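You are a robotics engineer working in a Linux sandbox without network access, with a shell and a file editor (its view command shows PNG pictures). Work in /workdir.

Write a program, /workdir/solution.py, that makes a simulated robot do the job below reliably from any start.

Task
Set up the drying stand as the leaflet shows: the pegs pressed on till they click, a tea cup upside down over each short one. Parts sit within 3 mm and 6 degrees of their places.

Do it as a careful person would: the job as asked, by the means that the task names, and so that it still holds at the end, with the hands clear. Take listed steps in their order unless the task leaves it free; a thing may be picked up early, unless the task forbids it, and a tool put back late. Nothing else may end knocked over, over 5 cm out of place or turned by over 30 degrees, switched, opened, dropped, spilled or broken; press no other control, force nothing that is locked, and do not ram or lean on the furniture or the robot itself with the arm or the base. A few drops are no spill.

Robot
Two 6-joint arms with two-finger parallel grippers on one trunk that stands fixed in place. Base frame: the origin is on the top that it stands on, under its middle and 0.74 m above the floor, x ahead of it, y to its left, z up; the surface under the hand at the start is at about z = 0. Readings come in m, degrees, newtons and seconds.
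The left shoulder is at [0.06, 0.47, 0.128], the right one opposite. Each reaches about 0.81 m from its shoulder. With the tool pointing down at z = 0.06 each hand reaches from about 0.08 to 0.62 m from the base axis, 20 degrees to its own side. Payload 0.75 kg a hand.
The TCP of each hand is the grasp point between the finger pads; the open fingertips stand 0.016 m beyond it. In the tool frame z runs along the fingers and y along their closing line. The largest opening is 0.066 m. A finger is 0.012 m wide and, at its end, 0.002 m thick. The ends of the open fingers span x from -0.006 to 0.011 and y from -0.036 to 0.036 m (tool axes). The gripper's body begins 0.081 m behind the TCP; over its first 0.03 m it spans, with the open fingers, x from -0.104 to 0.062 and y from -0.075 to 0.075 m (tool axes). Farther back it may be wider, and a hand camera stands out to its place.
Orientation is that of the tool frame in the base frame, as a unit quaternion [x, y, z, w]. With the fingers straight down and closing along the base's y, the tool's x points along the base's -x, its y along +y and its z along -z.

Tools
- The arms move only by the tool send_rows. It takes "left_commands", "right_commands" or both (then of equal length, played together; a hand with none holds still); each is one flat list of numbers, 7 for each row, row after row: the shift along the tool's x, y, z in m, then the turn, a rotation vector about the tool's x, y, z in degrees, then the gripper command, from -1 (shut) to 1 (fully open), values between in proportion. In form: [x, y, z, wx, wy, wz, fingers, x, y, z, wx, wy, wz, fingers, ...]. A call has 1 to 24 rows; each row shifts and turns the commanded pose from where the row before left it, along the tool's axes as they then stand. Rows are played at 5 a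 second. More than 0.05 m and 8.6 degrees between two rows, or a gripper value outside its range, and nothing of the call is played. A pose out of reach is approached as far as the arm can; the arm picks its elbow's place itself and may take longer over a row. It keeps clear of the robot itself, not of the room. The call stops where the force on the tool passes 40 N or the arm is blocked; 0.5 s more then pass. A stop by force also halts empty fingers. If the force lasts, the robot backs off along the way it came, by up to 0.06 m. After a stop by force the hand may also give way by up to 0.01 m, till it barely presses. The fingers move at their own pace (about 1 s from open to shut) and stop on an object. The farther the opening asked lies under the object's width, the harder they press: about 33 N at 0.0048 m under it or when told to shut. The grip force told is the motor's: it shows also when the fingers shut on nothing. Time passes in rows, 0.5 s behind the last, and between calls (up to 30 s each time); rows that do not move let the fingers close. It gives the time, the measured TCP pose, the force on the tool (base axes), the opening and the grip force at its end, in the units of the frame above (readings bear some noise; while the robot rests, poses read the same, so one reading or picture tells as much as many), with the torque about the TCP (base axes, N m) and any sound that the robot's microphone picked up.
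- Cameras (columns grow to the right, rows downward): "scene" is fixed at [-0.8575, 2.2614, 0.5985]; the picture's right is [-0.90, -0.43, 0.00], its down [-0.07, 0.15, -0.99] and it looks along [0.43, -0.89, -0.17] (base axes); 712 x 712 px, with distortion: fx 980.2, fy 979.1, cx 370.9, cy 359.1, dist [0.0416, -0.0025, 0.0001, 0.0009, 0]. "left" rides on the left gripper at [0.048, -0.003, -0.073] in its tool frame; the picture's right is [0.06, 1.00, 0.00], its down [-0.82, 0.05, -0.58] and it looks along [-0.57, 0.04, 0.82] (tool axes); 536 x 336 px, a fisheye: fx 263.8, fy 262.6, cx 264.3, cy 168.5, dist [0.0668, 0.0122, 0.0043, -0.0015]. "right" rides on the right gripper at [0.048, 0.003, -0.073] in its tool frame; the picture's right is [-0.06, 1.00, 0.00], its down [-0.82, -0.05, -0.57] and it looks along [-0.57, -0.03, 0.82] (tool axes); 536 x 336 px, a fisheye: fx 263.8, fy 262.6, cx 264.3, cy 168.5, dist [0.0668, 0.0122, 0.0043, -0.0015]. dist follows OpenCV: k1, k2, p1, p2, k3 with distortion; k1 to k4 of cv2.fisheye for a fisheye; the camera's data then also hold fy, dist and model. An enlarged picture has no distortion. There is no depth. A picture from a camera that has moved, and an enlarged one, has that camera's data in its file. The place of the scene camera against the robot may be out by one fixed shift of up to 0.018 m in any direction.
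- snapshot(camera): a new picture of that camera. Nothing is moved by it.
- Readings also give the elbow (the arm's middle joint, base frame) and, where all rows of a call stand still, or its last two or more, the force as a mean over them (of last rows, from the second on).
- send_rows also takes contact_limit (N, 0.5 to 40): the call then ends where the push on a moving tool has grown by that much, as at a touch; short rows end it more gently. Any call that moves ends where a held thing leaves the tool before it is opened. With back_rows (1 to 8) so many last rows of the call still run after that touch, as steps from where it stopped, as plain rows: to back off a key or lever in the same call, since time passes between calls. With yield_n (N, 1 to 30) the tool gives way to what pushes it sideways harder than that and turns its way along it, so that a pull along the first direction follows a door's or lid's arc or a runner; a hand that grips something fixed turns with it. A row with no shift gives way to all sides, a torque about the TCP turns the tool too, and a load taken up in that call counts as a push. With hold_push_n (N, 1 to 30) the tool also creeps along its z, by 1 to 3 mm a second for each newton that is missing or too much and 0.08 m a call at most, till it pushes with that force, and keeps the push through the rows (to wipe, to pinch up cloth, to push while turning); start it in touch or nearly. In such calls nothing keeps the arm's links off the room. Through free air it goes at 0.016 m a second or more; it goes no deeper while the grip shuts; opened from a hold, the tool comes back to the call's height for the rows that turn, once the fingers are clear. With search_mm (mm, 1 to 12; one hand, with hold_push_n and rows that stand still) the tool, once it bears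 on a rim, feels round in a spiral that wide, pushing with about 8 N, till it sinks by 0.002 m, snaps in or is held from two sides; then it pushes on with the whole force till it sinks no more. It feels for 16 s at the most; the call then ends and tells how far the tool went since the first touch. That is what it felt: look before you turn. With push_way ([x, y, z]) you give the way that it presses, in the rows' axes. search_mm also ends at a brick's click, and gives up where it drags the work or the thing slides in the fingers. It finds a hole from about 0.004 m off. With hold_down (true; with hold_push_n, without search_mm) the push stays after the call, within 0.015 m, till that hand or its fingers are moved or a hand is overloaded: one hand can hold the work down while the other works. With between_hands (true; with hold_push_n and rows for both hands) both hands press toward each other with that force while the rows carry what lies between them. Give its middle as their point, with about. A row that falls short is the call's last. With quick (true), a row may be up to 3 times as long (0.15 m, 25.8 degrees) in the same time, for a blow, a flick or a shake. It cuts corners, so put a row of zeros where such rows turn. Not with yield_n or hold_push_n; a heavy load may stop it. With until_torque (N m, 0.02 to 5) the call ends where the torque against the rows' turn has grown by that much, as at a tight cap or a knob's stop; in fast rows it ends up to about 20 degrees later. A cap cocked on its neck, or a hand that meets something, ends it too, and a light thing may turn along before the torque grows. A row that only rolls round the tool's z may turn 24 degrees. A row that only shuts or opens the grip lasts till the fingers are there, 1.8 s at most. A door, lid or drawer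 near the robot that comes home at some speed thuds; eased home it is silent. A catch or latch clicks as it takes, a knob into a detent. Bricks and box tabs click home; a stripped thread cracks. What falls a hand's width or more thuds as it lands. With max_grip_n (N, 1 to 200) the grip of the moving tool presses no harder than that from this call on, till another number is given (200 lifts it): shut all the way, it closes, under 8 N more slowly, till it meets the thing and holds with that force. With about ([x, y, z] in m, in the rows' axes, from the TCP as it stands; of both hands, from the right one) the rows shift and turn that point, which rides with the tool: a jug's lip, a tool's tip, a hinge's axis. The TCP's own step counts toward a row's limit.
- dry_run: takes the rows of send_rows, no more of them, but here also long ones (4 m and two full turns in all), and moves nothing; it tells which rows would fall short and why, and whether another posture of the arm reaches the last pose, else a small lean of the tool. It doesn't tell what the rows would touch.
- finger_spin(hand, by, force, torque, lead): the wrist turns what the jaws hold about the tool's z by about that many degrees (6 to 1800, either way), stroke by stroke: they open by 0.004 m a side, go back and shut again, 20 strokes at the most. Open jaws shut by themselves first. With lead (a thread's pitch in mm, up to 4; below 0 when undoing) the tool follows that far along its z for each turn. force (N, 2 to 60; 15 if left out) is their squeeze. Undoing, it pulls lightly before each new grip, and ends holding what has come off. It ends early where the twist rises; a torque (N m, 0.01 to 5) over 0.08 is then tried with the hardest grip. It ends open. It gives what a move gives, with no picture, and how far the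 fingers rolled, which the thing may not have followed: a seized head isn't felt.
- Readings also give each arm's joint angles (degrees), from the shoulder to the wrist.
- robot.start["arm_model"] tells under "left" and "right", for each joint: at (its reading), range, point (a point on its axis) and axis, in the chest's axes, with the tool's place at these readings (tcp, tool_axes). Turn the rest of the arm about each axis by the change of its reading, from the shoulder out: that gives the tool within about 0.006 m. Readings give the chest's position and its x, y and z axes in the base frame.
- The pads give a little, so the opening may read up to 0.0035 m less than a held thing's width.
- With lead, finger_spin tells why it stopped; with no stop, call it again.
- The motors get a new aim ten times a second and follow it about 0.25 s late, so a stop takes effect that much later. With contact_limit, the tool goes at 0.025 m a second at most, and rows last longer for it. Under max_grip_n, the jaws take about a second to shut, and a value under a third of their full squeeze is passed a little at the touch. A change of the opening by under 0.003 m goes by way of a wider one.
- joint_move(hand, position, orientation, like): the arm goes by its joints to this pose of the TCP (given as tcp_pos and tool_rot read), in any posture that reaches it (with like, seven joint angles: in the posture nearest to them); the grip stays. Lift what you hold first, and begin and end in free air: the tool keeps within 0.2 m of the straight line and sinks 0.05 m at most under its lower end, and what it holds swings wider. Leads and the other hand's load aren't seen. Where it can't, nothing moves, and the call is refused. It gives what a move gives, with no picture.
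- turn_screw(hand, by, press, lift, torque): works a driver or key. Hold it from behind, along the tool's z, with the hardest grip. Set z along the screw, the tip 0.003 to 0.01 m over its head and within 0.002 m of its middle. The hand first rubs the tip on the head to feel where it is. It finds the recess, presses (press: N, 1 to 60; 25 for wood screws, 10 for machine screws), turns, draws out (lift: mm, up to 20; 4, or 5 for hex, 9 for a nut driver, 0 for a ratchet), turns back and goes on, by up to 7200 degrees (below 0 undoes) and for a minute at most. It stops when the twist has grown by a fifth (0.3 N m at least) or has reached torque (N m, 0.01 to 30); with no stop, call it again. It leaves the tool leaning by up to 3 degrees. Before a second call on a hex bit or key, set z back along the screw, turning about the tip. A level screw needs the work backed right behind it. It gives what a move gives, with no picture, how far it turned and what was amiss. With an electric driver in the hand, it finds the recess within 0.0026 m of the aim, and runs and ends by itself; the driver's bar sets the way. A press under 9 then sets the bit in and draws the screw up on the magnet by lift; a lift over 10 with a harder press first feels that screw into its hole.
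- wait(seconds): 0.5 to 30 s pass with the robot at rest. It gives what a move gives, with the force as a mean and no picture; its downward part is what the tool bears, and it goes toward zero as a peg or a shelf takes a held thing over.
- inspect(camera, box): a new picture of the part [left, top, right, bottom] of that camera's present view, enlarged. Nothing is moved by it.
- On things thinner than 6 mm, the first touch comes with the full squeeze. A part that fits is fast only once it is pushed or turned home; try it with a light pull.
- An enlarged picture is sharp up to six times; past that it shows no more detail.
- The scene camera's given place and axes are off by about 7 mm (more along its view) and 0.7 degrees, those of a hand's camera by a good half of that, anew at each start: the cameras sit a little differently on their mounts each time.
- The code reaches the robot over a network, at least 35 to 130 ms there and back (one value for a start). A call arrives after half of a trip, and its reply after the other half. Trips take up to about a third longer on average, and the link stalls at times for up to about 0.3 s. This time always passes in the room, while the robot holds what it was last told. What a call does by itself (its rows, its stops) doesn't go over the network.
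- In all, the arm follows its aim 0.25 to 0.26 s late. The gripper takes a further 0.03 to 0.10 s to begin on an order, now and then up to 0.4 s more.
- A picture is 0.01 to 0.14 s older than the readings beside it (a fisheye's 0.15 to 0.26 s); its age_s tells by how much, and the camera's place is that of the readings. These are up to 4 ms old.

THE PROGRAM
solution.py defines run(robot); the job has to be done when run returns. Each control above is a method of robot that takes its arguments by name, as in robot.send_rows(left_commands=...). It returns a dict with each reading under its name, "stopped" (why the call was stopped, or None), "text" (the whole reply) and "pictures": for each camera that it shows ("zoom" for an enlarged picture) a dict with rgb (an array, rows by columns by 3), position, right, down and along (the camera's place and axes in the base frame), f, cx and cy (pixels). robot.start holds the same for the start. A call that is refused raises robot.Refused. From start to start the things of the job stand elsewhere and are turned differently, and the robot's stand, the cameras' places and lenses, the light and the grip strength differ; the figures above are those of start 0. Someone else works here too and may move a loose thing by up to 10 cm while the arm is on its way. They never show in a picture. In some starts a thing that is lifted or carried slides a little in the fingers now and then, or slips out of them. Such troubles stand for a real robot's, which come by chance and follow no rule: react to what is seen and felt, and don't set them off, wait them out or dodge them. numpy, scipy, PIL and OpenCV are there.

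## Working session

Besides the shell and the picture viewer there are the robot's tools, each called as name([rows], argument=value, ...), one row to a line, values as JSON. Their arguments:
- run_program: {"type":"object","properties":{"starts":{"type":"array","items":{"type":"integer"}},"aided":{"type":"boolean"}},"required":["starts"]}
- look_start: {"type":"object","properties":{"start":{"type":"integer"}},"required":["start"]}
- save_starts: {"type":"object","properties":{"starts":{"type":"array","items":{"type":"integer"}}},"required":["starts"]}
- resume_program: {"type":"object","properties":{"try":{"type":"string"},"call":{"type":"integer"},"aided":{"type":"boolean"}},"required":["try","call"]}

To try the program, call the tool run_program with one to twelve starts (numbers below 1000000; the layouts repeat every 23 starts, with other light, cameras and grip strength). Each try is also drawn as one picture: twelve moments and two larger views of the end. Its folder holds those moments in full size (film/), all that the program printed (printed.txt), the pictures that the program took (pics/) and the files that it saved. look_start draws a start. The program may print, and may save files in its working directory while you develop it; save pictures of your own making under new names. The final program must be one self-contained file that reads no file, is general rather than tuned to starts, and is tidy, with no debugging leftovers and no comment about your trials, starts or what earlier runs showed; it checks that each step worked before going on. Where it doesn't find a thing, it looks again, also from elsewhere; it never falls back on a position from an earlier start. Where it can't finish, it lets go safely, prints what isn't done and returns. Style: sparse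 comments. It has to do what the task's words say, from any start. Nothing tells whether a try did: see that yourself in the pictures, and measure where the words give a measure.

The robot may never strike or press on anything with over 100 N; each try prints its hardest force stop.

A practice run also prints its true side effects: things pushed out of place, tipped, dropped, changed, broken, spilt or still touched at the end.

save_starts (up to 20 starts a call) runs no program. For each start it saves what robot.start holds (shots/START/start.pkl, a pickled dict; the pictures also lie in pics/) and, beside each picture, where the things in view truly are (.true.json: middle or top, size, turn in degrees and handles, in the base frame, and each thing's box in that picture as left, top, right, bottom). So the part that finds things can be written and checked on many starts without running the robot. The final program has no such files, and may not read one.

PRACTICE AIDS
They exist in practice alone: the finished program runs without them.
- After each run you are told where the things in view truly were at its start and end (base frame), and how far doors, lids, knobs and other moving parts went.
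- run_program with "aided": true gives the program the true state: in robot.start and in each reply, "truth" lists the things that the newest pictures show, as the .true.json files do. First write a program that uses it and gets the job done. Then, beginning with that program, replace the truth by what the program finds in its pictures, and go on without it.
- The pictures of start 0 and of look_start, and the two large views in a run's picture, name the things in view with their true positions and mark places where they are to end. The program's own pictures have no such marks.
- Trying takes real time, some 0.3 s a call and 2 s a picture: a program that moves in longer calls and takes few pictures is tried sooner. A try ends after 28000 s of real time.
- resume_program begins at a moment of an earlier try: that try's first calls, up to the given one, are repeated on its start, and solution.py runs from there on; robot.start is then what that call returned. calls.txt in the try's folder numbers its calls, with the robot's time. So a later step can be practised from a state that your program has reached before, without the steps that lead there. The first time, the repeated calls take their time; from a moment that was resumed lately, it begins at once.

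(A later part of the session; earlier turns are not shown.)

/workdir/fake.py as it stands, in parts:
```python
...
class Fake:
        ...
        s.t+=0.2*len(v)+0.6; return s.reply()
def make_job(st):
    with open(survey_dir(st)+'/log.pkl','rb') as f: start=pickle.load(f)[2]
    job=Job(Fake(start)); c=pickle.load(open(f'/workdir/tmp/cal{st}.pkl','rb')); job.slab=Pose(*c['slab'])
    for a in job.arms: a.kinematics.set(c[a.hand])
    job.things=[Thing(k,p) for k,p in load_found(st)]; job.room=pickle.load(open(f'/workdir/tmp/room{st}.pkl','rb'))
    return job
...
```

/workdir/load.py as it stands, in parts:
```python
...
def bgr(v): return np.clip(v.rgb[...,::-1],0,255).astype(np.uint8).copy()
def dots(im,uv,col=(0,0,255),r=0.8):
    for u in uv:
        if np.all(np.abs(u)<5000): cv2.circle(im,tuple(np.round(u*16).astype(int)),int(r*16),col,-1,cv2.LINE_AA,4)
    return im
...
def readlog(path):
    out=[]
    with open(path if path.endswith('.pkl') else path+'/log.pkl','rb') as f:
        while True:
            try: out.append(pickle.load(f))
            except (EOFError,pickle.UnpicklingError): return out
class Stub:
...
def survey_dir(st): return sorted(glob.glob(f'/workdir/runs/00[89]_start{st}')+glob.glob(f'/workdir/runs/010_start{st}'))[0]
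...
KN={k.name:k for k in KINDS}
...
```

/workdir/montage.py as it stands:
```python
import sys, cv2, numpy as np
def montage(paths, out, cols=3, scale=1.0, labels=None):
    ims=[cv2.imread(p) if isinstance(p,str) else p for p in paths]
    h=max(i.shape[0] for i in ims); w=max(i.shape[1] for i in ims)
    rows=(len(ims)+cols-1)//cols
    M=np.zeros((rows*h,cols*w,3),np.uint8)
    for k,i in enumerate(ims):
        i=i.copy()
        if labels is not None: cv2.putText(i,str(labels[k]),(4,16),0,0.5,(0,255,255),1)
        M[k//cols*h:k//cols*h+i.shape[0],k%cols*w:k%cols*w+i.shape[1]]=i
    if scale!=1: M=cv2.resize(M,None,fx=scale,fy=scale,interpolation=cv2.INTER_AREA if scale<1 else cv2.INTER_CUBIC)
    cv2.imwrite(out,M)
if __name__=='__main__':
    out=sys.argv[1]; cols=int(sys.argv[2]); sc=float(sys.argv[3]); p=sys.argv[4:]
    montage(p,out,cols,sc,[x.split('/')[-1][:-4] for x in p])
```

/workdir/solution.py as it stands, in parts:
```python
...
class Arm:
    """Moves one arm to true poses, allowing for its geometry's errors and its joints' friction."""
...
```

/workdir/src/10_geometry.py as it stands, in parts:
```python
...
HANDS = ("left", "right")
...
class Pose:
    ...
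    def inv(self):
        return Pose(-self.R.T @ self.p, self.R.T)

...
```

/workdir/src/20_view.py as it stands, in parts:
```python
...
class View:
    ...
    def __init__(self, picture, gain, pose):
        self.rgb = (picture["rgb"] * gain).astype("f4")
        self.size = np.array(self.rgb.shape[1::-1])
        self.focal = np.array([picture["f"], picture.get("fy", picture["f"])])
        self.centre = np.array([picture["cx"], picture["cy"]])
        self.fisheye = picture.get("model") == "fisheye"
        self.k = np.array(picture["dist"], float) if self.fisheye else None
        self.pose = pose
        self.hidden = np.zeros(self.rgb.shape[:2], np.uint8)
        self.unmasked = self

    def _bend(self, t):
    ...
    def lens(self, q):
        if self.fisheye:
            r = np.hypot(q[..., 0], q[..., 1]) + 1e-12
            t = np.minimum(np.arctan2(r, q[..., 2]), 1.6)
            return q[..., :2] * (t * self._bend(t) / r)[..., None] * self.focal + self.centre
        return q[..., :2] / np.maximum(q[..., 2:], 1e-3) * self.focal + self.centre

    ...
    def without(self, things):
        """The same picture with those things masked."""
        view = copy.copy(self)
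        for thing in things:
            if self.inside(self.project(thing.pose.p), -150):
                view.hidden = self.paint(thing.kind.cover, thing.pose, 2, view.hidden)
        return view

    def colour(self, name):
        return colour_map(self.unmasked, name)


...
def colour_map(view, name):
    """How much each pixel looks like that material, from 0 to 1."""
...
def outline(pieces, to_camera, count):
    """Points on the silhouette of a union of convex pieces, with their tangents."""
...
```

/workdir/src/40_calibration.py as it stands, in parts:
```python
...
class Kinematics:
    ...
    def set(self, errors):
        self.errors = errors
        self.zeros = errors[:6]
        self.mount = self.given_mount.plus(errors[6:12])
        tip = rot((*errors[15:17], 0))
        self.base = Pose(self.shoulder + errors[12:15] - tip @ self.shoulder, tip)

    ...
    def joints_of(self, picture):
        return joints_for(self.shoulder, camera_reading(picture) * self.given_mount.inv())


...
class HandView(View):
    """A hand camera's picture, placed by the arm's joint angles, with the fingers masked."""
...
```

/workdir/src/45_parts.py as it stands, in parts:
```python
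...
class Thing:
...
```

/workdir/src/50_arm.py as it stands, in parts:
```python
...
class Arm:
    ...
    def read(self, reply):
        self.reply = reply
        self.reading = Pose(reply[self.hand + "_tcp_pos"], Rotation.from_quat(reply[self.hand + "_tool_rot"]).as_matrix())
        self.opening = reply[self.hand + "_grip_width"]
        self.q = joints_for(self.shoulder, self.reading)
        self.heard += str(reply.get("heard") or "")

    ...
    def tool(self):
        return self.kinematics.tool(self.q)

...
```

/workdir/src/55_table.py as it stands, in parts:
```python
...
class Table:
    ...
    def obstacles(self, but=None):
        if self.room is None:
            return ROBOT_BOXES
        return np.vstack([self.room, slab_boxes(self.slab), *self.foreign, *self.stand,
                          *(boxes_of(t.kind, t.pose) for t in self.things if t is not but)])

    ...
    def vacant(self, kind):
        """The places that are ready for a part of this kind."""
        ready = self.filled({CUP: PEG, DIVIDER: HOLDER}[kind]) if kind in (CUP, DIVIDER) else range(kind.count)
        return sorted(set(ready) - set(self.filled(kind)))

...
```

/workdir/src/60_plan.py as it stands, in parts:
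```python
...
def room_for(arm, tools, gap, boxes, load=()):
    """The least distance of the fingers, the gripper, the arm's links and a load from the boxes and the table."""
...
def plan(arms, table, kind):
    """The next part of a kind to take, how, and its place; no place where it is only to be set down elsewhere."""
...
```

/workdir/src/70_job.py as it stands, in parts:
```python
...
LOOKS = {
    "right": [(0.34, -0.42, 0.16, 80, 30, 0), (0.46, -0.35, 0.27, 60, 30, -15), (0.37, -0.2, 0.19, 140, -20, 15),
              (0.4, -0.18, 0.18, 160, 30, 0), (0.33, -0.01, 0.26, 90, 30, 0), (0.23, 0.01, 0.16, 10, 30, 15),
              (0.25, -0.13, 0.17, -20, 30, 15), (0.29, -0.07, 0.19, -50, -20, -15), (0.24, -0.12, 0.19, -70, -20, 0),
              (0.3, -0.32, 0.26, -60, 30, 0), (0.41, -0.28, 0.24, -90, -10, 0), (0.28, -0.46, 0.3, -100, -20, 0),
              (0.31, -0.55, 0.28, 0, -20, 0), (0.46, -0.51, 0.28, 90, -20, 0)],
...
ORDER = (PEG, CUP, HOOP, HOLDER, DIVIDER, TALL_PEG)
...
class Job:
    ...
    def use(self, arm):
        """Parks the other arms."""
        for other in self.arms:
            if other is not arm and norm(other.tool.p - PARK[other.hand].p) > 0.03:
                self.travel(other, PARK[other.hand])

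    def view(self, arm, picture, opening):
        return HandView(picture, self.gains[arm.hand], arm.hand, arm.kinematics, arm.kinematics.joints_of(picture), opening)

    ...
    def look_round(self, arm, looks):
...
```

```bash
cd /workdir && python - <<'E'
p='src/20_view.py'; s=open(p).read()
s=s.replace("        self.unmasked = self\n","        self.unmasked = None\n").replace("colour_map(self.unmasked, name)","colour_map(self.unmasked or self, name)")
s=s.replace("        view = copy.copy(self)\n","        view = copy.copy(self)\n        view.unmasked = self.unmasked or self\n")
open(p,'w').write(s)
p='fake.py'; s=open(p).read()
s=s[:s.index("def make_job")]+'''    def snapshot(s,camera): return {'pictures':{camera:None}}
def set_state(job,c):
    tb=job.table; tb.slab=Pose(*c['slab']); tb.room=c['room']; tb.foreign=c['foreign']; tb.stand=c['stand']; job.gains=c['gains']; tb.things=[]
    for a in job.arms: a.kinematics.set(c[a.hand])
    for n,p,R,place in c['things']: tb.things.append(Thing(KN[n],Pose(p,R))); tb.things[-1].place=place
def make_job(st,known=True):
    with open(survey_dir(st)+'/log.pkl','rb') as f: start=pickle.load(f)[2]
    job=Job(Fake(start))
    if known: set_state(job,pickle.load(open(f'/workdir/tmp/state{st}.pkl','rb')))
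    return job
if __name__=='__main__':
  for st in map(int,sys.argv[1:]):
    true=make_job(st); job=make_job(st,False); job.gains=true.gains; job.view=lambda *a:None; boxes=true.table.obstacles(); worst=[]
    f=Arm.follow
    def follow(a,path,still=0):
        ta=true.arms[HANDS.index(a.hand)]; worst.append((round(room_for(ta,[ta.kinematics.tool(q) for q in path],0.066,boxes),3),a.hand,len(worst))); f(a,path,still)
    Arm.follow=follow
    for a in job.arms[::-1]: job.look_round(a,LOOKS[a.hand])
    job.use(None); Arm.follow=f
    o='%d survey %.0f s %s | '%(st,job.robot.t,sorted(worst)[:2]); job=true; t=time.process_time()
    for kind in ORDER:
        while job.table.vacant(kind):
            thing,m,place=plan(job.arms,job.table,kind); o+=' %s%s%.0f'%('' if place is not None else 'RELAY-',m.arm.hand[0],m.cost)
            thing.place=place; thing.pose=m.target
    print(o,'%.0f s'%(time.process_time()-t),flush=True)
'''
open(p,'w').write(s)
E
export OMP_NUM_THREADS=1 OPENBLAS_NUM_THREADS=1; (python fake.py $(seq 0 11) > tmp/o1 2>&1 & python fake.py $(seq 12 22) > tmp/o2 2>&1; wait); cat tmp/o1 tmp/o2 | sed 's/np.float..//g'
```

```text
0 survey 116 s [((0.037), 'left', 19), ((0.04), 'left', 18)] |  r0 r0 r0 r0 r0 r0 r0 r0 r3 l1 l1 l6 r0 r0 r0 17 s
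1 survey 113 s [((-0.001), 'left', 0), ((-0.001), 'left', 26)] |  l1 r0 r0 r0 r1 r0 r0 r0 l2 l1 l0 RELAY-l6 l0 r0 r6 r0 27 s
2 survey 114 s [((0.036), 'left', 19), ((0.038), 'left', 18)] |  l1 r0 r0 r0 r1 r0 r0 r0 l2 l1 l0 l0 r1 r7 r0 22 s
3 survey 115 s [((0.005), 'right', 13), ((0.026), 'right', 14)] |  l0 r0 r0 r1 r1 r0 r0 r0 l1 l0 l0 l3 r0 l8 r0 22 s
4 survey 113 s [((0.047), 'left', 19), ((0.048), 'right', 7)] |  r0 r0 r0 r0 r0 r0 r0 r0 l4 l1 l1 l0 r0 r5 r0 27 s
5 survey 112 s [((0.034), 'left', 19), ((0.036), 'left', 18)] |  r0 r0 r0 r0 r0 r0 r0 r0 l4 l2 l1 l0 r0 r3 r0 26 s
6 survey 116 s [((-0.011), 'left', 25), ((-0.006), 'left', 26)] |  l0 l0 r0 r0 r3 r1 r0 r0 l0 l0 l0 l1 r0 l1 r0 26 s
7 survey 114 s [((0.03), 'left', 19), ((0.033), 'left', 18)] |  l3 r0 r0 r0 r0 r0 r0 r0 r4 l3 l3 l1 r0 r0 r0 25 s
8 survey 116 s [((0.01), 'right', 13), ((0.028), 'right', 7)] |  l0 r0 r0 r0 r2 r0 r0 r0 l1 l0 l0 l0 r2 r2 r0 27 s
9 survey 114 s [((-0.012), 'left', 25), ((-0.007), 'left', 26)] |  l0 r0 r0 r0 r1 r0 r0 r0 l1 l0 l0 l0 r0 r1 r0 24 s
10 survey 112 s [((0.029), 'left', 19), ((0.031), 'left', 18)] |  l1 r0 r0 r0 r1 r0 r0 r0 r0 l1 l1 l0 r0 r2 r0 25 s
11 survey 112 s [((0.029), 'left', 19), ((0.032), 'left', 18)] |  r0 r0 r0 r0 r0 r0 r0 r0 r0 r6 l3 RELAY-l2 r0 r0 r4 r0 27 s
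12 survey 114 s [((-0.01), 'left', 25), ((-0.004), 'left', 26)] |  l0 l5 r0 r0 r1 r0 r0 r0 l2 l0 l0 l5 r0 l5 r0 19 s
13 survey 112 s [((0.029), 'right', 7), ((0.031), 'right', 6)] |  r0 r0 r0 r0 r0 r0 r0 r0 r1 r2 l2 l1 r0 r0 r0 23 s
14 survey 116 s [((0.046), 'right', 6), ((0.046), 'right', 7)] |  r0 r0 r0 r1 r0 r0 r0 r0 r0 r2 r0 l3 r0 r0 r0 22 s
15 survey 116 s [((-0.002), 'right', 13), ((0.027), 'right', 14)] |  l0 r0 r0 r0 r1 r0 r0 r0 l0 l0 l0 l2 r0 l3 r0 19 s
16 survey 112 s [((0.04), 'right', 6), ((0.041), 'right', 7)] |  l0 r0 r0 r0 r0 r0 r0 r0 l2 l1 l0 l0 r2 r0 r0 25 s
17 survey 116 s [((-0.0), 'right', 13), ((0.027), 'right', 14)] |  l0 r0 r0 r0 r1 r0 r0 r0 l1 l0 l0 l5 r0 r3 r0 25 s
18 survey 112 s [((0.033), 'left', 19), ((0.036), 'left', 18)] |  l0 r0 r0 r0 r1 r0 r0 r0 l1 l0 l0 l0 r1 l4 r0 28 s
19 survey 115 s [((-0.014), 'left', 25), ((-0.007), 'left', 26)] |  l0 r0 r1 r0 r1 r0 r0 r0 l1 l0 l0 l1 r0 l4 r0 27 s
20 survey 112 s [((0.041), 'right', 7), ((0.042), 'right', 6)] |  r0 l4 r0 r0 r0 r0 r0 r0 l5 l1 l1 l1 r0 r3 r0 26 s
21 survey 115 s [((0.041), 'left', 19), ((0.043), 'left', 18)] |  r0 r0 r0 r0 r0 r0 r0 r0 r0 l3 l3 l0 r0 r5 r0 25 s
22 survey 113 s [((0.038), 'left', 19), ((0.04), 'left', 18)] |  l1 r0 r0 r0 r1 r0 r0 r0 l2 l1 l3 l5 r0 r0 r0 24 s
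```

run_program(starts=[25,26,27,28,29,33])

```text
start 25: the program ran to its end; ended at 848 s after 452 calls; force stops 0; side effects: none; picture: runs/013_start25/film.png
truly, at the start (base frame, m): 
truly, at the end (base frame, m): stone slab middle [0.394, -0.114, 0.016], turned -87.0 degrees; small tea cup middle [0.439, -0.071, 0.05], turned 74.0 degrees; saucer hoop middle [0.345, 0.011, 0.058], turned 93.0 degrees; small tea cup middle [0.449, -0.227, 0.05], turned 89.0 degrees; saucer hoop middle [0.351, -0.097, 0.058], turned -87.0 degrees; small tea cup middle [0.445, -0.15, 0.05], turned 89.0 degrees; saucer hoop middle [0.347, -0.025, 0.058], turned -87.0 degrees; small tea cup middle [0.435, 0.005, 0.05], turned -54.0 degrees; saucer hoop middle [0.349, -0.061, 0.058], turned -87.0 degrees; spoon holder middle [0.355, -0.162, 0.055], turned -87.0 degrees; teal divider middle [0.355, -0.163, 0.068], turned -177.0 degrees; tall flask peg middle [0.359, -0.238, 0.075], turned -68.0 degrees; clear housing middle [0.338, 0.395, 0.049], turned 90.0 degrees; clear housing middle [0.243, 0.395, 0.049], turned 90.0 degrees; swan neck spout middle [0.286, 0.31, 0.078], turned 0.0 degrees; clear housing middle [0.433, 0.395, 0.049], turned 90.0 degrees
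MISSED short peg [ 0.2  1.9 11.7  0.4 -0.5  0.5] 
Looking again: the cup is no longer where it was
MISSED tall peg [ 0.9  1.7 11.5  0.4 -0.5  0.3] 
The drying stand is set up.
real 1385 s, cpu 90 s, 216 MB

start 26: the program ran to its end; ended at 811 s after 427 calls; force stops 0; side effects: none; picture: runs/013_start26/film.png
truly, at the start (base frame, m): 
truly, at the end (base frame, m): stone slab middle [0.388, -0.095, 0.016], turned -85.0 degrees; small tea cup middle [0.427, 0.026, 0.05], turned -137.0 degrees; saucer hoop middle [0.335, 0.029, 0.058], turned 95.0 degrees; small tea cup middle [0.433, -0.052, 0.05], turned -180.0 degrees; saucer hoop middle [0.344, -0.078, 0.058], turned 95.0 degrees; small tea cup middle [0.446, -0.206, 0.05], turned 73.0 degrees; saucer hoop middle [0.338, -0.007, 0.058], turned 95.0 degrees; small tea cup middle [0.439, -0.131, 0.05], turned -167.0 degrees; saucer hoop middle [0.341, -0.043, 0.058], turned 95.0 degrees; spoon holder middle [0.349, -0.144, 0.055], turned -86.0 degrees; teal divider middle [0.349, -0.144, 0.068], turned -176.0 degrees; tall flask peg middle [0.356, -0.22, 0.075], turned 169.0 degrees; clear housing middle [0.338, 0.445, 0.049], turned 90.0 degrees; clear housing middle [0.243, 0.445, 0.049], turned 90.0 degrees; swan neck spout middle [0.286, 0.36, 0.078], turned 0.0 degrees; clear housing middle [0.433, 0.445, 0.049], turned 90.0 degrees
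MISSED short peg [ 1.6  0.9 11.9  0.3 -0.7 -0.2] 
MISSED hoop [ 0.3 -0.8  5.4 -0.2 -0.  -0. ] 
MISSED divider [-1.2 -1.8 60.6 -0.3 -0.2 -0.4] 
MISSED divider [-0.4 -2.4 59.8 -0.7  0.4  0.3] 
The drying stand is set up.
real 1327 s, cpu 72 s, 201 MB

start 27: the program ran to its end; ended at 669 s after 368 calls; force stops 0; side effects: none; picture: runs/013_start27/film.png
truly, at the start (base frame, m): 
truly, at the end (base frame, m): stone slab middle [0.352, -0.149, 0.016], turned -91.0 degrees; small tea cup middle [0.401, -0.032, 0.05], turned -179.0 degrees; saucer hoop middle [0.31, -0.056, 0.058], turned 89.0 degrees; small tea cup middle [0.399, -0.265, 0.05], turned -163.0 degrees; saucer hoop middle [0.31, -0.092, 0.058], turned -91.0 degrees; small tea cup middle [0.4, -0.11, 0.05], turned 115.0 degrees; saucer hoop middle [0.311, -0.02, 0.058], turned -91.0 degrees; small tea cup middle [0.4, -0.188, 0.05], turned 35.0 degrees; saucer hoop middle [0.31, -0.128, 0.058], turned -91.0 degrees; spoon holder middle [0.309, -0.194, 0.055], turned 89.0 degrees; teal divider middle [0.308, -0.195, 0.068], turned -1.0 degrees; tall flask peg middle [0.309, -0.27, 0.075], turned -23.0 degrees; clear housing middle [0.288, 0.395, 0.049], turned 90.0 degrees; clear housing middle [0.383, 0.395, 0.049], turned 90.0 degrees; clear housing middle [0.193, 0.395, 0.049], turned 90.0 degrees; swan neck spout middle [0.236, 0.31, 0.078], turned 0.0 degrees
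The drying stand is set up.
real 1157 s, cpu 74 s, 207 MB

start 28: the program ran to its end; ended at 861 s after 457 calls; force stops 0; side effects: none; picture: runs/013_start28/film.png
truly, at the start (base frame, m): 
truly, at the end (base frame, m): stone slab middle [0.349, -0.177, 0.016], turned -88.0 degrees; small tea cup middle [0.394, -0.058, 0.05], turned 44.0 degrees; saucer hoop middle [0.303, -0.05, 0.058], turned 92.0 degrees; small tea cup middle [0.401, -0.291, 0.05], turned 179.0 degrees; saucer hoop middle [0.305, -0.087, 0.058], turned -88.0 degrees; small tea cup middle [0.395, -0.137, 0.05], turned 137.0 degrees; saucer hoop middle [0.307, -0.159, 0.058], turned -88.0 degrees; small tea cup middle [0.398, -0.214, 0.05], turned 135.0 degrees; saucer hoop middle [0.305, -0.122, 0.058], turned -88.0 degrees; spoon holder middle [0.308, -0.225, 0.055], turned 92.0 degrees; teal divider middle [0.308, -0.225, 0.068], turned 2.0 degrees; tall flask peg middle [0.311, -0.3, 0.075], turned 50.0 degrees; clear housing middle [0.338, 0.345, 0.049], turned 90.0 degrees; clear housing middle [0.243, 0.345, 0.049], turned 90.0 degrees; flow knob middle [0.238, 0.435, 0.013], turned -90.0 degrees; yellow drain cap middle [0.238, 0.495, 0.011], turned -90.0 degrees
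Looking again: the short peg is no longer where it was
The drying stand is set up.
real 1405 s, cpu 88 s, 244 MB

start 29: the program ran to its end; ended at 732 s after 392 calls; force stops 0; side effects: none; picture: runs/013_start29/film.png
truly, at the start (base frame, m): 
truly, at the end (base frame, m): stone slab middle [0.377, -0.032, 0.016], turned -86.0 degrees; small tea cup middle [0.423, 0.01, 0.05], turned 127.0 degrees; saucer hoop middle [0.333, -0.014, 0.058], turned 94.0 degrees; small tea cup middle [0.418, 0.088, 0.05], turned -141.0 degrees; saucer hoop middle [0.331, 0.021, 0.058], turned 94.0 degrees; small tea cup middle [0.431, -0.146, 0.05], turned 162.0 degrees; saucer hoop middle [0.326, 0.093, 0.058], turned 94.0 degrees; small tea cup middle [0.428, -0.068, 0.05], turned 142.0 degrees; saucer hoop middle [0.329, 0.057, 0.058], turned -86.0 degrees; spoon holder middle [0.337, -0.08, 0.055], turned -86.0 degrees; teal divider middle [0.337, -0.08, 0.068], turned 4.0 degrees; tall flask peg middle [0.342, -0.156, 0.076], turned -169.0 degrees; clear housing middle [0.338, 0.445, 0.049], turned 90.0 degrees; clear housing middle [0.243, 0.445, 0.049], turned 90.0 degrees; swan neck spout middle [0.286, 0.36, 0.078], turned 0.0 degrees; clear housing middle [0.433, 0.445, 0.049], turned 90.0 degrees
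MISSED tall peg [ 0.4  1.6 12.3 -0.1 -0.5  0.6] 
The drying stand is set up.
real 1227 s, cpu 74 s, 201 MB

start 33: the program ran to its end; ended at 1762 s after 845 calls; force stops 6, the hardest at 40 N; side effects: filter knob was pushed out of place; picture: runs/013_start33/film.png
truly, at the start (base frame, m): 
truly, at the end (base frame, m): 
mit at 40 N (the readings are from after the stop); the commanded pose is now the measured one
MISSED short peg [ 0.5 -1.5 11.4 -0.5 -0.3 -0.2] 
MISSED short peg [ 0.  -0.3 11.8 -0.3 -0.3  0.1] 
MISSED short peg [ 0.4 -0.1 11.7 -0.5 -0.3  0.1] 
MISSED short peg [ 0.8  0.8 11.6  0.2 -0.4  0.2] 
Looking again: a short peg has not been found
Looking again: a short peg has not been found
Looking again: a short peg has not been found
Looking again: a short peg has not been found
Looking again: a short peg has not been found
Looking again: a short peg has not been found
Looking again: a short peg has not been found
Looking again: a short peg has not been found
Not in place: 1 x short peg, 1 x cup
real 2545 s, cpu 163 s, 253 MB
```

```bash
cd /workdir && sort -k2 -n tmp/mem.txt | tail -1 && grep -v "^   \(align\|lower\)\|^ slab marks\|^  travel" runs/013_start33/trace.txt | grep -v "^ refit .* [2-9] \[" | cut -c1-260 | head -90
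```

```text
21:21:27 1355 2631 0.58
 SURVEY [('cup', None, 0.464, -0.432), ('cup', None, 0.411, -0.333), ('cup', None, 0.556, -0.457), ('cup', None, 0.321, -0.411), ('tall ', None, 0.208, -0.274), ('hoop', None, 0.435, 0.125), ('hoop', None, 0.226, -0.013), ('hoop', None, 0.342, 0.113), ('hoop',
 PLAN short peg left cost 1.0 lean 24 turn 0 [0.1   0.156 0.   ] tilt 0 -> 0 [ 0.441 -0.01   0.02 ] 116.5
 refit short peg None 1 [ 1.5 -0.9  0.  -0.  -0.  10.2] 0.99 147
 fingers 0.000 -> 0.0172
 inhand [ 1.3 -0.1 -0.2 -0.4 -0.8  0.4] [ 67 127] 0.0172
 inhand [ 4.8  0.5 -2.7  0.3 -9.1 -1. ] [101 120] 0.0172
 GIVE UP 176.0 [ 0.442 -0.012  0.059] 0.0178 time_s: 176.0 left_tcp_pos: [0.4437, -0.0088, 0.0635] left_tool_rot: [0.518, 0.847, -0.085, 0.088] left_contact_force: [-16.9, 19.3, -9.8] left_wrist_torque: [-0.4, -0.27, 0.05] left_grip_width: 0.0178 left_gripper_
Looking again: the left arm was stopped: stopped in row 4 (left hand): the force on the tool passed its limit at 40 N (the readings are from after the stop); the commanded pose is now the measured one
Looking again: the left arm was stopped: stopped in row 5 (left hand): the force on the tool passed its limit at 40 N (the readings are from after the stop); the commanded pose is now the measured one
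Looking again: the left arm was stopped: stopped in row 5 (left hand): the force on the tool passed its limit at 40 N (the readings are from after the stop); the commanded pose is now the measured one
Looking again: the left arm was stopped: stopped in row 5 (left hand): the force on the tool passed its limit at 40 N (the readings are from after the stop); the commanded pose is now the measured one
Looking again: the left arm was stopped: stopped in row 5 (left hand): the force on the tool passed its limit at 40 N (the readings are from after the stop); the commanded pose is now the measured one
 HEARD thud 267.6
 SURVEY [('cup', None, 0.464, -0.432), ('cup', None, 0.411, -0.332), ('cup', None, 0.556, -0.457), ('cup', None, 0.321, -0.411), ('tall ', None, 0.208, -0.274), ('hoop', None, 0.436, 0.125), ('hoop', None, 0.226, -0.014), ('hoop', None, 0.342, 0.113), ('hoop',
 PLAN short peg left cost 0.4 lean -15 turn 0 [ 0.204 -0.092  0.   ] tilt 0 -> 0 [0.397 0.023 0.02 ] 307.6
 refit short peg None 1 [-0.3  0.2  0.   0.  -0.   3.2] 1.00 140
 fingers 0.000 -> 0.0170
 inhand [-1.   0.1 -0.1  0.   0.3 -0. ] [83 84] 0.017
 inhand [-0.1  0.  -1.5  0.  -0.7 -0.1] [80 83] 0.017
MISSED short peg [ 0.5 -1.5 11.4 -0.5 -0.3 -0.2] 
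 inhand [ 0.1 -0.   0.  -0.1 -1.1 -0.1] [82 82] 0.017
 inhand [ 1.  -0.1 -1.4 -0.1 -2.2 -0.4] [82 82] 0.017
MISSED short peg [ 0.  -0.3 11.8 -0.3 -0.3  0.1] 
 inhand [ 0.1 -0.  -0.  -0.1 -0.2 -0. ] [81 83] 0.017
 inhand [ 1.  -0.  -1.4 -0.  -1.2 -0.2] [80 81] 0.017
MISSED short peg [ 0.4 -0.1 11.7 -0.5 -0.3  0.1] 
 inhand [ 0.   0.  -0.   0.  -0.1  0. ] [81 83] 0.017
 inhand [ 0.9 -0.  -1.3 -0.  -1.  -0. ] [83 83] 0.017
 entered [-0.7  0.4  0.8  0.2  0.4 -0. ] snap
 fingers 0.040 -> 0.0402
 refit short peg 0 1 [-0.5  0.4  0.1  0.   0.  -2.4] 1.00 140
 PLAN short peg right cost 0.2 lean 12 turn 0 [ 0.218 -0.405  0.   ] tilt 0 -> 1 [ 0.406 -0.055  0.02 ] 263.9
 refit short peg None 1 [ 0.2 -0.3  0.  -0.   0.  -1.6] 1.00 144
 refit cup None 1 [ 0.1 -0.4  0.  -0.   0.  -2.6] 0.96 108
 refit tall peg None 1 [0. 0. 0. 0. 0. 0.] 0.00 0
 refit spoon holder None 1 [ 0.3 -1.2 -0.   0.   0.  -0.4] 1.00 106
 refit short peg None 1 [ 0.9 -0.1 -0.  -0.  -0.   5.5] 0.97 40
 fingers 0.000 -> 0.0176
 inhand [ 0.7  0.3 -0.1  0.1 -0.7 -0.1] [ 97 120] 0.0176
 inhand [ 1.8  0.5 -1.6  0.2 -2.6 -0.7] [ 95 108] 0.0176
 entered [-1.6 -1.3  0.6 -0.1  0.6 -0.3] snap
 fingers 0.040 -> 0.0404
 refit short peg 1 1 [-0.1  0.1  0.   0.2 -0.2 -8.8] 0.92 145
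 PLAN short peg right cost 0.0 lean 0 turn 0 [ 0.287 -0.332  0.   ] tilt 0 -> 2 [ 0.415 -0.132  0.02 ] 422.4
 refit short peg None 1 [ 0.2 -0.1  0.   0.  -0.  10. ] 1.00 140
 refit cup None 1 [  0.2  -0.1   0.    0.    0.  -12.7] 0.99 72
 refit cup None 1 [ -0.1  -0.3  -0.   -0.    0.  -13.4] 1.00 75
 refit tall peg None 1 [0. 0. 0. 0. 0. 0.] 0.00 0
 fingers 0.000 -> 0.0170
 inhand [ 1.   0.3 -0.   0.1 -0.2 -0. ] [92 98] 0.017
 inhand [ 1.7  0.5 -1.1  0.3 -1.3  0.7] [92 97] 0.017
MISSED short peg [ 0.8  0.8 11.6  0.2 -0.4  0.2] 
 inhand [ 0.1  0.1 -0.1  0.2 -0.1 -0. ] [92 97] 0.017
 inhand [ 0.8  0.2 -1.2  0.3 -1.1  0.3] [93 97] 0.017
 entered [-0.5 -1.  -0.  -0.4  0.1 -0. ] snap
 fingers 0.040 -> 0.0403
 refit short peg 2 1 [-0.2 -0.5  0.  -0.   0.   2.9] 1.00 140
Looking again: a short peg has not been found
 SURVEY [('cup', None, 0.464, -0.432), ('cup', None, 0.411, -0.333), ('cup', None, 0.556, -0.457), ('cup', None, 0.321, -0.411), ('tall ', None, 0.208, -0.274), ('hoop', None, 0.436, 0.125), ('hoop', None, 0.226, -0.014), ('hoop', None, 0.342, 0.113), ('hoop',
Looking again: a short peg has not been found
 SURVEY [('cup', None, 0.464, -0.432), ('cup', None, 0.411, -0.333), ('cup', None, 0.556, -0.457), ('cup', None, 0.321, -0.411), ('tall ', None, 0.208, -0.274), ('hoop', None, 0.436, 0.125), ('hoop', None, 0.226, -0.014), ('hoop', None, 0.342, 0.113), ('hoop',
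Looking again: a short peg has not been found
 SURVEY [('cup', None, 0.464, -0.432), ('cup', None, 0.411, -0.333), ('cup', None, 0.556, -0.457), ('cup', None, 0.321, -0.411), ('tall ', None, 0.208, -0.274), ('hoop', None, 0.436, 0.125), ('hoop', None, 0.226, -0.013), ('hoop', None, 0.342, 0.113), ('hoop',
Looking again: a short peg has not been found
 SURVEY [('cup', None, 0.464, -0.432), ('cup', None, 0.411, -0.332), ('cup', None, 0.556, -0.457), ('cup', None, 0.321, -0.411), ('tall ', None, 0.208, -0.274), ('hoop', None, 0.436, 0.125), ('hoop', None, 0.226, -0.014), ('hoop', None, 0.342, 0.113), ('hoop',
Looking again: a short peg has not been found
 SURVEY [('cup', None, 0.464, -0.433), ('cup', None, 0.411, -0.333), ('cup', None, 0.556, -0.457), ('cup', None, 0.321, -0.411), ('tall ', None, 0.208, -0.274), ('hoop', None, 0.436, 0.125), ('hoop', None, 0.226, -0.014), ('hoop', None, 0.342, 0.113), ('hoop',
Looking again: a short peg has not been found
 SURVEY [('cup', None, 0.464, -0.433), ('cup', None, 0.411, -0.333), ('cup', None, 0.556, -0.457), ('cup', None, 0.321, -0.411), ('tall ', None, 0.208, -0.274), ('hoop', None, 0.436, 0.125), ('hoop', None, 0.226, -0.014), ('hoop', None, 0.342, 0.113), ('hoop',
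Looking again: a short peg has not been found
 SURVEY [('cup', None, 0.464, -0.433), ('cup', None, 0.411, -0.333), ('cup', None, 0.556, -0.457), ('cup', None, 0.321, -0.411), ('tall ', None, 0.208, -0.274), ('hoop', None, 0.436, 0.125), ('hoop', None, 0.226, -0.013), ('hoop', None, 0.342, 0.113), ('hoop',
Looking again: a short peg has not been found
 SURVEY [('cup', None, 0.464, -0.432), ('cup', None, 0.411, -0.332), ('cup', None, 0.556, -0.457), ('cup', None, 0.321, -0.411), ('tall ', None, 0.208, -0.274), ('hoop', None, 0.436, 0.125), ('hoop', None, 0.226, -0.013), ('hoop', None, 0.343, 0.113), ('hoop',
 PLAN cup right cost 1.2 lean 24 turn 0 [ 0.464 -0.432 -0.   ] tilt 0 -> 0 [0.397 0.023 0.02 ] 1359.2
 refit cup None 1 [-0.1  0.   0.  -0.  -0.  -3. ] 0.83 140
 fingers 0.000 -> 0.0450
 inhand [ 0.   0.3  0.  -0.1 -0.4  0.1] [ 98 108] 0.045
 inhand [ 0.4  0.3 -0.2 -0.2 -1.4 -0.7] [ 97 107] 0.045
 entered [ 0.3 -0.5 -0.3  0.4 -0.  -0.2] 
 fingers 0.066 -> 0.0659
 refit cup 0 1 [ 0.1 -0.3 -0.   0.   0.  -1.4] 0.70 140
 PLAN cup right cost 0.2 lean 12 turn 0 [ 0.321 -0.411 -0.   ] tilt 0 -> 1 [ 0.406 -0.055  0.02 ] 1441.6
 refit cup None 1 [-0.1 -0.4  0.  -0.  -0.   0.3] 0.93 140
 refit cup None 1 [-0.2 -0.2  0.   0.   0.  -5.6] 0.92 62
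 refit tall peg None 1 [0. 0. 0. 0. 0. 0.] 0.00 0
 refit spoon holder None 1 [-0.3 -0.  -0.  -0.   0.   0.2] 1.00 47
 fingers 0.000 -> 0.0446
 inhand [ 0.3  0.4  0.2  0.2 -0.  -0. ] [ 89 105] 0.0446
 inhand [-2.   0.2  1.9  0.3  4.4  1.1] [ 88 107] 0.0446
 entered [-0.5 -0.6 -0.8  0.3 -0.2 -0.1] 
```

View /workdir/runs/013_start33/film.png

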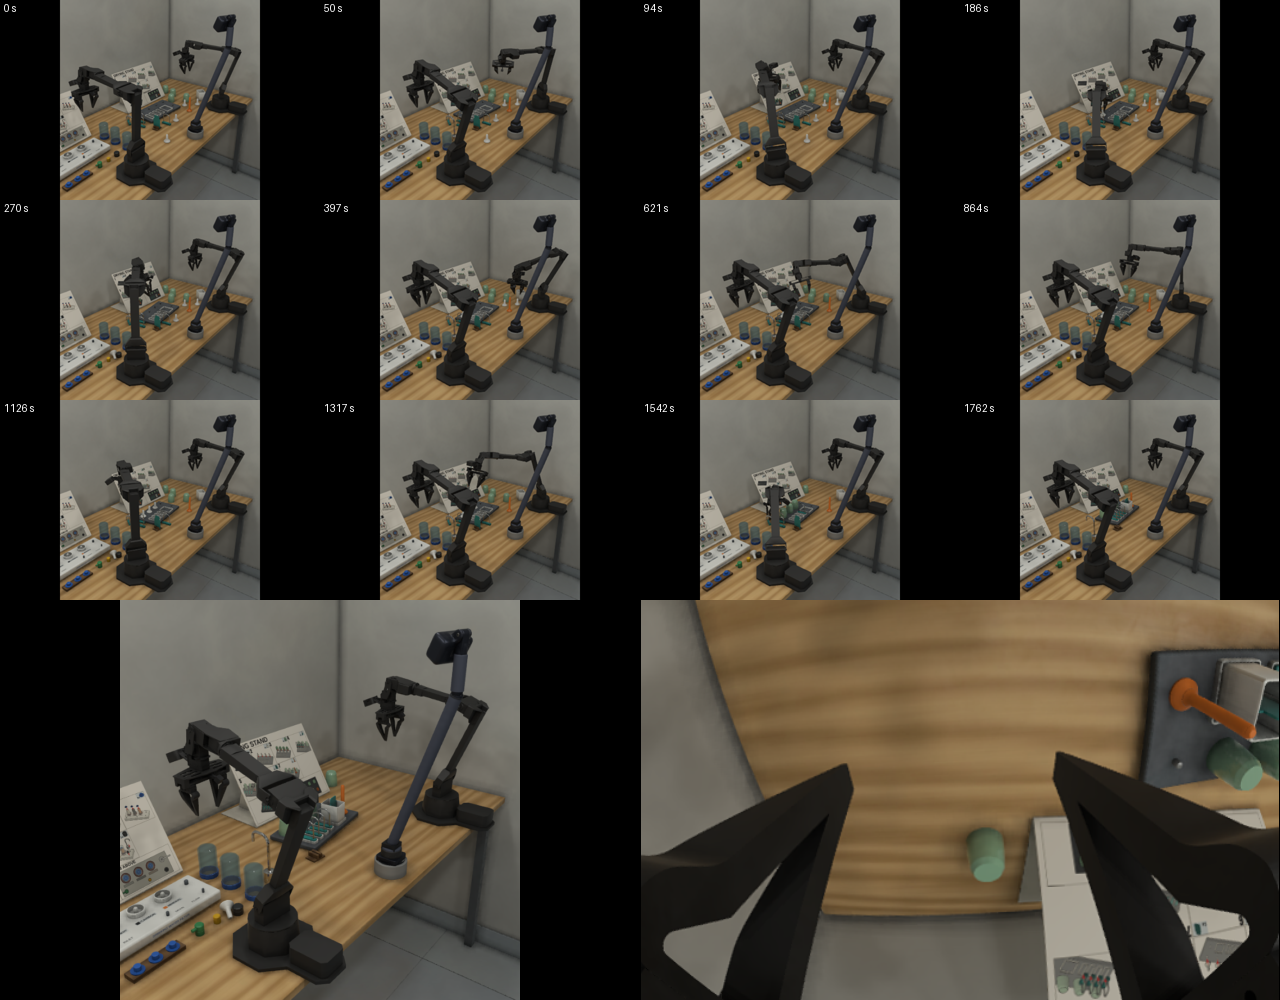

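```bash
cd /workdir && sed -n '1,400p' runs/013_start33/trace.txt | awk '/PLAN/{n++} n==1' | grep -v "^ refit .* [2-9] \[" | cut -c1-150 | head -60; cat > t33.py <<'E'
exec(open('load.py').read())
L=readlog(sys.argv[1]); t0,t1=map(float,sys.argv[2:4])
for i,(n,kw,r) in enumerate(L):
    if isinstance(r,str): print(i,n,'REFUSED',r); continue
    if t0<=r['time_s']<=t1:
        h=kw.get('hand') or kw.get('camera') or ('left' if 'left_commands' in kw else 'right')
        print(i,n[:5],h[0],r['time_s'],len(kw.get(h+'_commands',[]))//7,np.round(np.array(r[h+'_tcp_pos'])*1e3,1),r[h+'_contact_force'],r[h+'_grip_width'],r.get('heard') or '',(r['stopped'] or '')[:70])
E
python t33.py runs/013_start33 150 275 | head -60
```

```text
 PLAN short peg left cost 1.0 lean 24 turn 0 [0.1   0.156 0.   ] tilt 0 -> 0 [ 0.441 -0.01   0.02 ] 116.5
  travel left [-1.   0.4 -0.5 -0.2  0.3 -0. ] 153.5
 refit short peg None 1 [ 1.5 -0.9  0.  -0.  -0.  10.2] 0.99 147
   align [ 1.1 -1.7  3.2 -0.3  0.1  0.3] 1.1 N 
   align [-0.1 -2.4  3.1 -0.3 -0.1 -0.2] -0.2 N 
   align [-0.8 -0.8  2.3  0.1  0.4  0.2] 0.1 N 
 fingers 0.000 -> 0.0172
  travel left [-0.5 -0.  -1.9 -0.1  0.1 -0.3] 165.4
 inhand [ 1.3 -0.1 -0.2 -0.4 -0.8  0.4] [ 67 127] 0.0172
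 inhand [ 4.8  0.5 -2.7  0.3 -9.1 -1. ] [101 120] 0.0172
 slab marks 107 of 89 [ 0.7 -0.5 -0.1  0.   0.1 -0.2]
   align [ 0.1 -0.4  6.5 -0.6 -0.3 -0.2] 1.2 N 
   align [ 2.1 -3.1  6.4 -0.9 -0.5  0.3] -3.9 N 
   align [ 0.   0.3  4.3  0.1 -0.1 -0. ] -5.1 N 
   align [ 1.  -1.   6.6 -0.1 -0.4 -0. ] -4.3 N 
   lower [ 1.  -1.  21.6 -0.1 -0.4 -0. ] -4.3 N 
   lower [ 0.2 -0.6 10.3  0.3 -0.1  0.1] 3.1 N 
   lower [ 0.9 -2.   9.1 -0.1 -0.1  0. ] 9.6 N 
   lower [ 1.2 -2.6  8.2 -0.4 -0.3  0.1] 18.2 N 
   lower [-0.7  0.1  7.2  0.3  0.1  0. ] 24.4 N 
 GIVE UP 176.0 [ 0.442 -0.012  0.059] 0.0178 time_s: 176.0 left_tcp_pos: [0.4437, -0.0088, 0.0635] left_tool_rot: [0.518, 0.847, -0.085, 0.088] left_c
Looking again: the left arm was stopped: stopped in row 4 (left hand): the force on the tool passed its limit at 40 N (the readings are from after the
Looking again: the left arm was stopped: stopped in row 5 (left hand): the force on the tool passed its limit at 40 N (the readings are from after the
Looking again: the left arm was stopped: stopped in row 5 (left hand): the force on the tool passed its limit at 40 N (the readings are from after the
Looking again: the left arm was stopped: stopped in row 5 (left hand): the force on the tool passed its limit at 40 N (the readings are from after the
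Looking again: the left arm was stopped: stopped in row 5 (left hand): the force on the tool passed its limit at 40 N (the readings are from after the
  travel left [ 0.   0.5 -0.8  0.2  0.   0.1] 196.0
  travel right [-1.1 -0.1 -1.7 -0.2  0.4 -0. ] 201.5
  travel right [-0.3 -0.  -1.3 -0.1  0.2  0.3] 205.6
  travel right [-1.1 -1.1 -2.4 -0.2  0.2  0.3] 212.1
  travel right [-0.6 -0.2 -0.1 -0.1 -0.1 -0. ] 215.8
  travel right [-0.4 -1.3  0.8  0.1  0.1 -0. ] 221.1
  travel right [-0.8  0.4  0.5 -0.1  0.3  0.1] 226.4
  travel right [ 0.3 -0.2  1.   0.2 -0.1 -0.2] 230.2
  travel right [ 1.1  1.1 -1.5  0.1 -0.1 -0.2] 234.3
  travel right [ 0.5 -1.4  0.3  0.  -0.2  0.3] 237.2
  travel right [-0.  -0.8  1.2  0.3 -0.3 -0.2] 241.4
  travel right [-0.3  0.3  0.6 -0.4  0.2 -0.2] 245.1
  travel right [ 1.5 -0.1 -0.2 -0.1 -0.1 -0.1] 249.2
  travel right [ 0.3 -0.3  0.6 -0.3  0.1 -0. ] 254.4
  travel right [ 1.1 -0.6  0.1 -0.2 -0.  -0.1] 258.9
  travel right [-0.3 -0.8 -0.2 -0.2  0.   0.1] 263.9
 HEARD thud 267.6
  travel left [-0.6 -0.3 -0.5 -0.1  0.1 -0.2] 267.6
  travel left [ 0.5 -0.8  0.6 -0.2  0.  -0. ] 270.3
  travel left [ 0.1 -0.  -0.6  0.1  0.2  0. ] 274.4
  travel left [-0.3  0.  -0.6  0.3  0.2 -0.1] 277.8
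  travel left [-0.4 -0.3 -0.8  0.1 -0.  -0. ] 282.2
  travel left [ 0.3 -0.2  0.6  0.   0.   0. ] 285.6
  travel left [ 0.   1.5 -0.6  0.2 -0.1 -0.1] 289.8
  travel left [ 0.1  0.2 -0.3  0.   0.  -0.1] 293.9
  travel left [ 0.3  0.8  0.1 -0.2 -0.1  0.1] 298.8
  travel left [ 1.9 -0.9  0.8 -0.  -0.2 -0.2] 302.4
  travel left [-0.1 -0.4 -0.6 -0.1 -0.1 -0.2] 307.6
 slab marks 12 of 74 [ 1.2  0.  -0.   0.   0.  -4.2]
 slab marks 8 of 133 [ 0.5 -1.7 -0.  -0.  -0.  -0.3]
 slab marks 7 of 124 [ 7.2  3.7  0.1  0.  -0.  -1.7]
 slab marks 5 of 132 [ 4.8  0.5 -0.  -0.  -0.  -0.2]
 slab marks 4 of 106 [ 2.9 -0.5 -0.   0.  -0.  -1.1]
 slab marks 5 of 110 [ 0.   1.9 -0.  -0.   0.  -2.8]Traceback (most recent call last):
  File "/workdir/t33.py", line 5, in <module>
    if t0<=r['time_s']<=t1:
           ~^^^^^^^^^^
KeyError: 'time_s'
```

```bash
cd /workdir && sed -i "s/    if t0<=r\['time_s'\]<=t1:/    if t0<=r.get('time_s',-1)<=t1:/" t33.py && python t33.py runs/013_start33 153 200 | head -40; cat >> load.py <<'E'
def load_fits(d):
    """single-view fits of a run with their views"""
    L=readlog(d); arms={h:Arm(Stub(L[0][2]),h) for h in HANDS}; c=pickle.load(open(d+'/state.pkl','rb'))
    for h in HANDS: arms[h].kinematics.set(c[h])
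    pics=[(kw['camera'],r['pictures'][kw['camera']]) for n,kw,r in L if n=='snapshot']
    Q=np.array([arms[h].kinematics.joints_of(p) for h,p in pics]); out=[]
    for material,pieces,prior,pose,tally,h,q,opening in readlog(d+'/rec.pkl'):
        i=np.abs(Q-q).sum(1).argmin()
        out.append(dict(material=material,pieces=pieces,prior=Pose(*prior),pose=Pose(*pose),tally=tally[0],pic=i,view=lambda i=i,h=h,q=q,o=opening:HandView(pics[i][1],c['gains'][h],h,arms[h].kinematics,q,o)))
    return out,c
def draw_fit(f,scale=1,gain=1.3,which=('prior','pose')):
    v=f['view'](); im=cv2.resize(np.clip(bgr(v)*gain,0,255).astype(np.uint8),None,fx=scale,fy=scale,interpolation=cv2.INTER_CUBIC)
    for k,col in zip(which[::-1],((0,0,255),(255,0,0))):
        tc=v.pose.inv()*f[k]; dots(im,(v.lens(tc(outline(f['pieces'],tc,70)[0]))+0.5)*scale-0.5,col,r=0.9)
    return im
E
cat > t34.py <<'E'
exec(open('load.py').read())
F,c=load_fits(sys.argv[1]); idx=list(map(int,sys.argv[2:]))
montage([draw_fit(F[i],1.2) for i in idx],'tmp/a.png',2,1,['%d %s'%(i,F[i]['tally']) for i in idx])
E
python t34.py runs/013_start33 0 1 2 5
```

```text
56 send_ l 153.5 5 [ 96.6 184.4 102.2] [-2.3, 0.8, 4.5] 0.0401  
58 send_ l 155.4 6 [105.5 155.2  46.4] [-1.1, 9.9, 3.0] 0.0401  
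59 send_ l 156.4 2 [104.3 154.6  46.3] [0.3, 5.0, 2.1] 0.0401  
60 send_ l 157.4 2 [103.5 156.1  45.6] [-3.1, 5.0, 1.9] 0.0401  
61 send_ l 158.7 1 [103.9 157.2  44.7] [-2.2, 9.3, 0.0] 0.0172  
62 send_ l 159.9 3 [104.1 156.7  75.7] [1.3, -1.4, -10.5] 0.0172  
63 send_ l 165.4 24 [443.1  -5.3 105.3] [1.0, -2.3, 4.9] 0.0172  
65 send_ l 167.1 4 [445.  -12.2  82.9] [-16.7, 21.0, -3.2] 0.0172  
66 send_ l 168.1 2 [446.9 -14.6  82.8] [3.6, -3.7, 3.9] 0.0172  
67 send_ l 169.1 2 [445.  -12.   80.6] [-10.2, 13.3, -3.0] 0.0172  
68 send_ l 170.1 2 [445.7 -13.   82.9] [-13.4, 16.9, -2.3] 0.0172  
69 send_ l 171.2 3 [445.3 -13.   71.5] [-15.4, 17.5, 0.1] 0.0171  
70 send_ l 172.4 3 [446.  -14.1  70.4] [-13.3, 16.4, 10.9] 0.0171  
71 send_ l 173.6 3 [446.2 -14.5  69.6] [13.4, -15.1, 25.3] 0.0171  
72 send_ l 174.8 3 [444.5 -12.4  68.5] [-5.7, 8.8, 21.1] 0.0172  
73 send_ l 176.0 3 [443.7  -8.8  63.5] [-16.9, 19.3, -9.8] 0.0178 snap stopped in row 3 (left hand): the force on the tool passed its limit a
74 joint l 176.8 0 [443.7  -8.8  63.5] [-10.4, 11.9, -6.7] 0.0178  
75 send_ l 178.5 24 [434.7  -2.2  65.8] [-13.6, 14.9, -1.5] 0.0177  stopped in row 4 (left hand): the force on the tool passed its limit a
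76 joint l 179.5 0 [434.9  -2.5  65.9] [10.7, -11.6, 2.5] 0.0177  
77 send_ l 180.9 24 [425.3   5.   66.9] [-18.6, 20.3, -4.5] 0.0179  stopped in row 5 (left hand): the force on the tool passed its limit a
78 joint l 181.7 0 [425.6   4.6  67. ] [11.1, -12.7, 3.1] 0.0173  
79 send_ l 183.2 24 [417.7  11.1  67.7] [-16.0, 18.8, -3.3] 0.0172  stopped in row 5 (left hand): the force on the tool passed its limit a
80 joint l 184.0 0 [417.7  11.   67.8] [2.0, -0.9, -1.9] 0.0172  
81 send_ l 185.5 24 [407.9  18.2  68.6] [-10.0, 10.3, -1.0] 0.0172  stopped in row 5 (left hand): the force on the tool passed its limit a
82 joint l 186.3 0 [408.1  17.9  68.7] [10.6, -12.2, 3.6] 0.0173  
83 send_ l 187.8 24 [399.7  25.6  70.3] [-15.4, 17.2, -4.2] 0.0172  stopped in row 5 (left hand): the force on the tool passed its limit a
84 joint l 188.6 0 [399.8  25.4  70.4] [11.0, -11.3, 4.4] 0.017  
85 send_ l 194.1 24 [346.3 374.8 331.3] [11.3, -3.3, 9.4] 0.0168 pop 
86 send_ l 196.0 7 [298.  446.1 311.3] [9.7, -1.5, 8.7] 0.0168  
```

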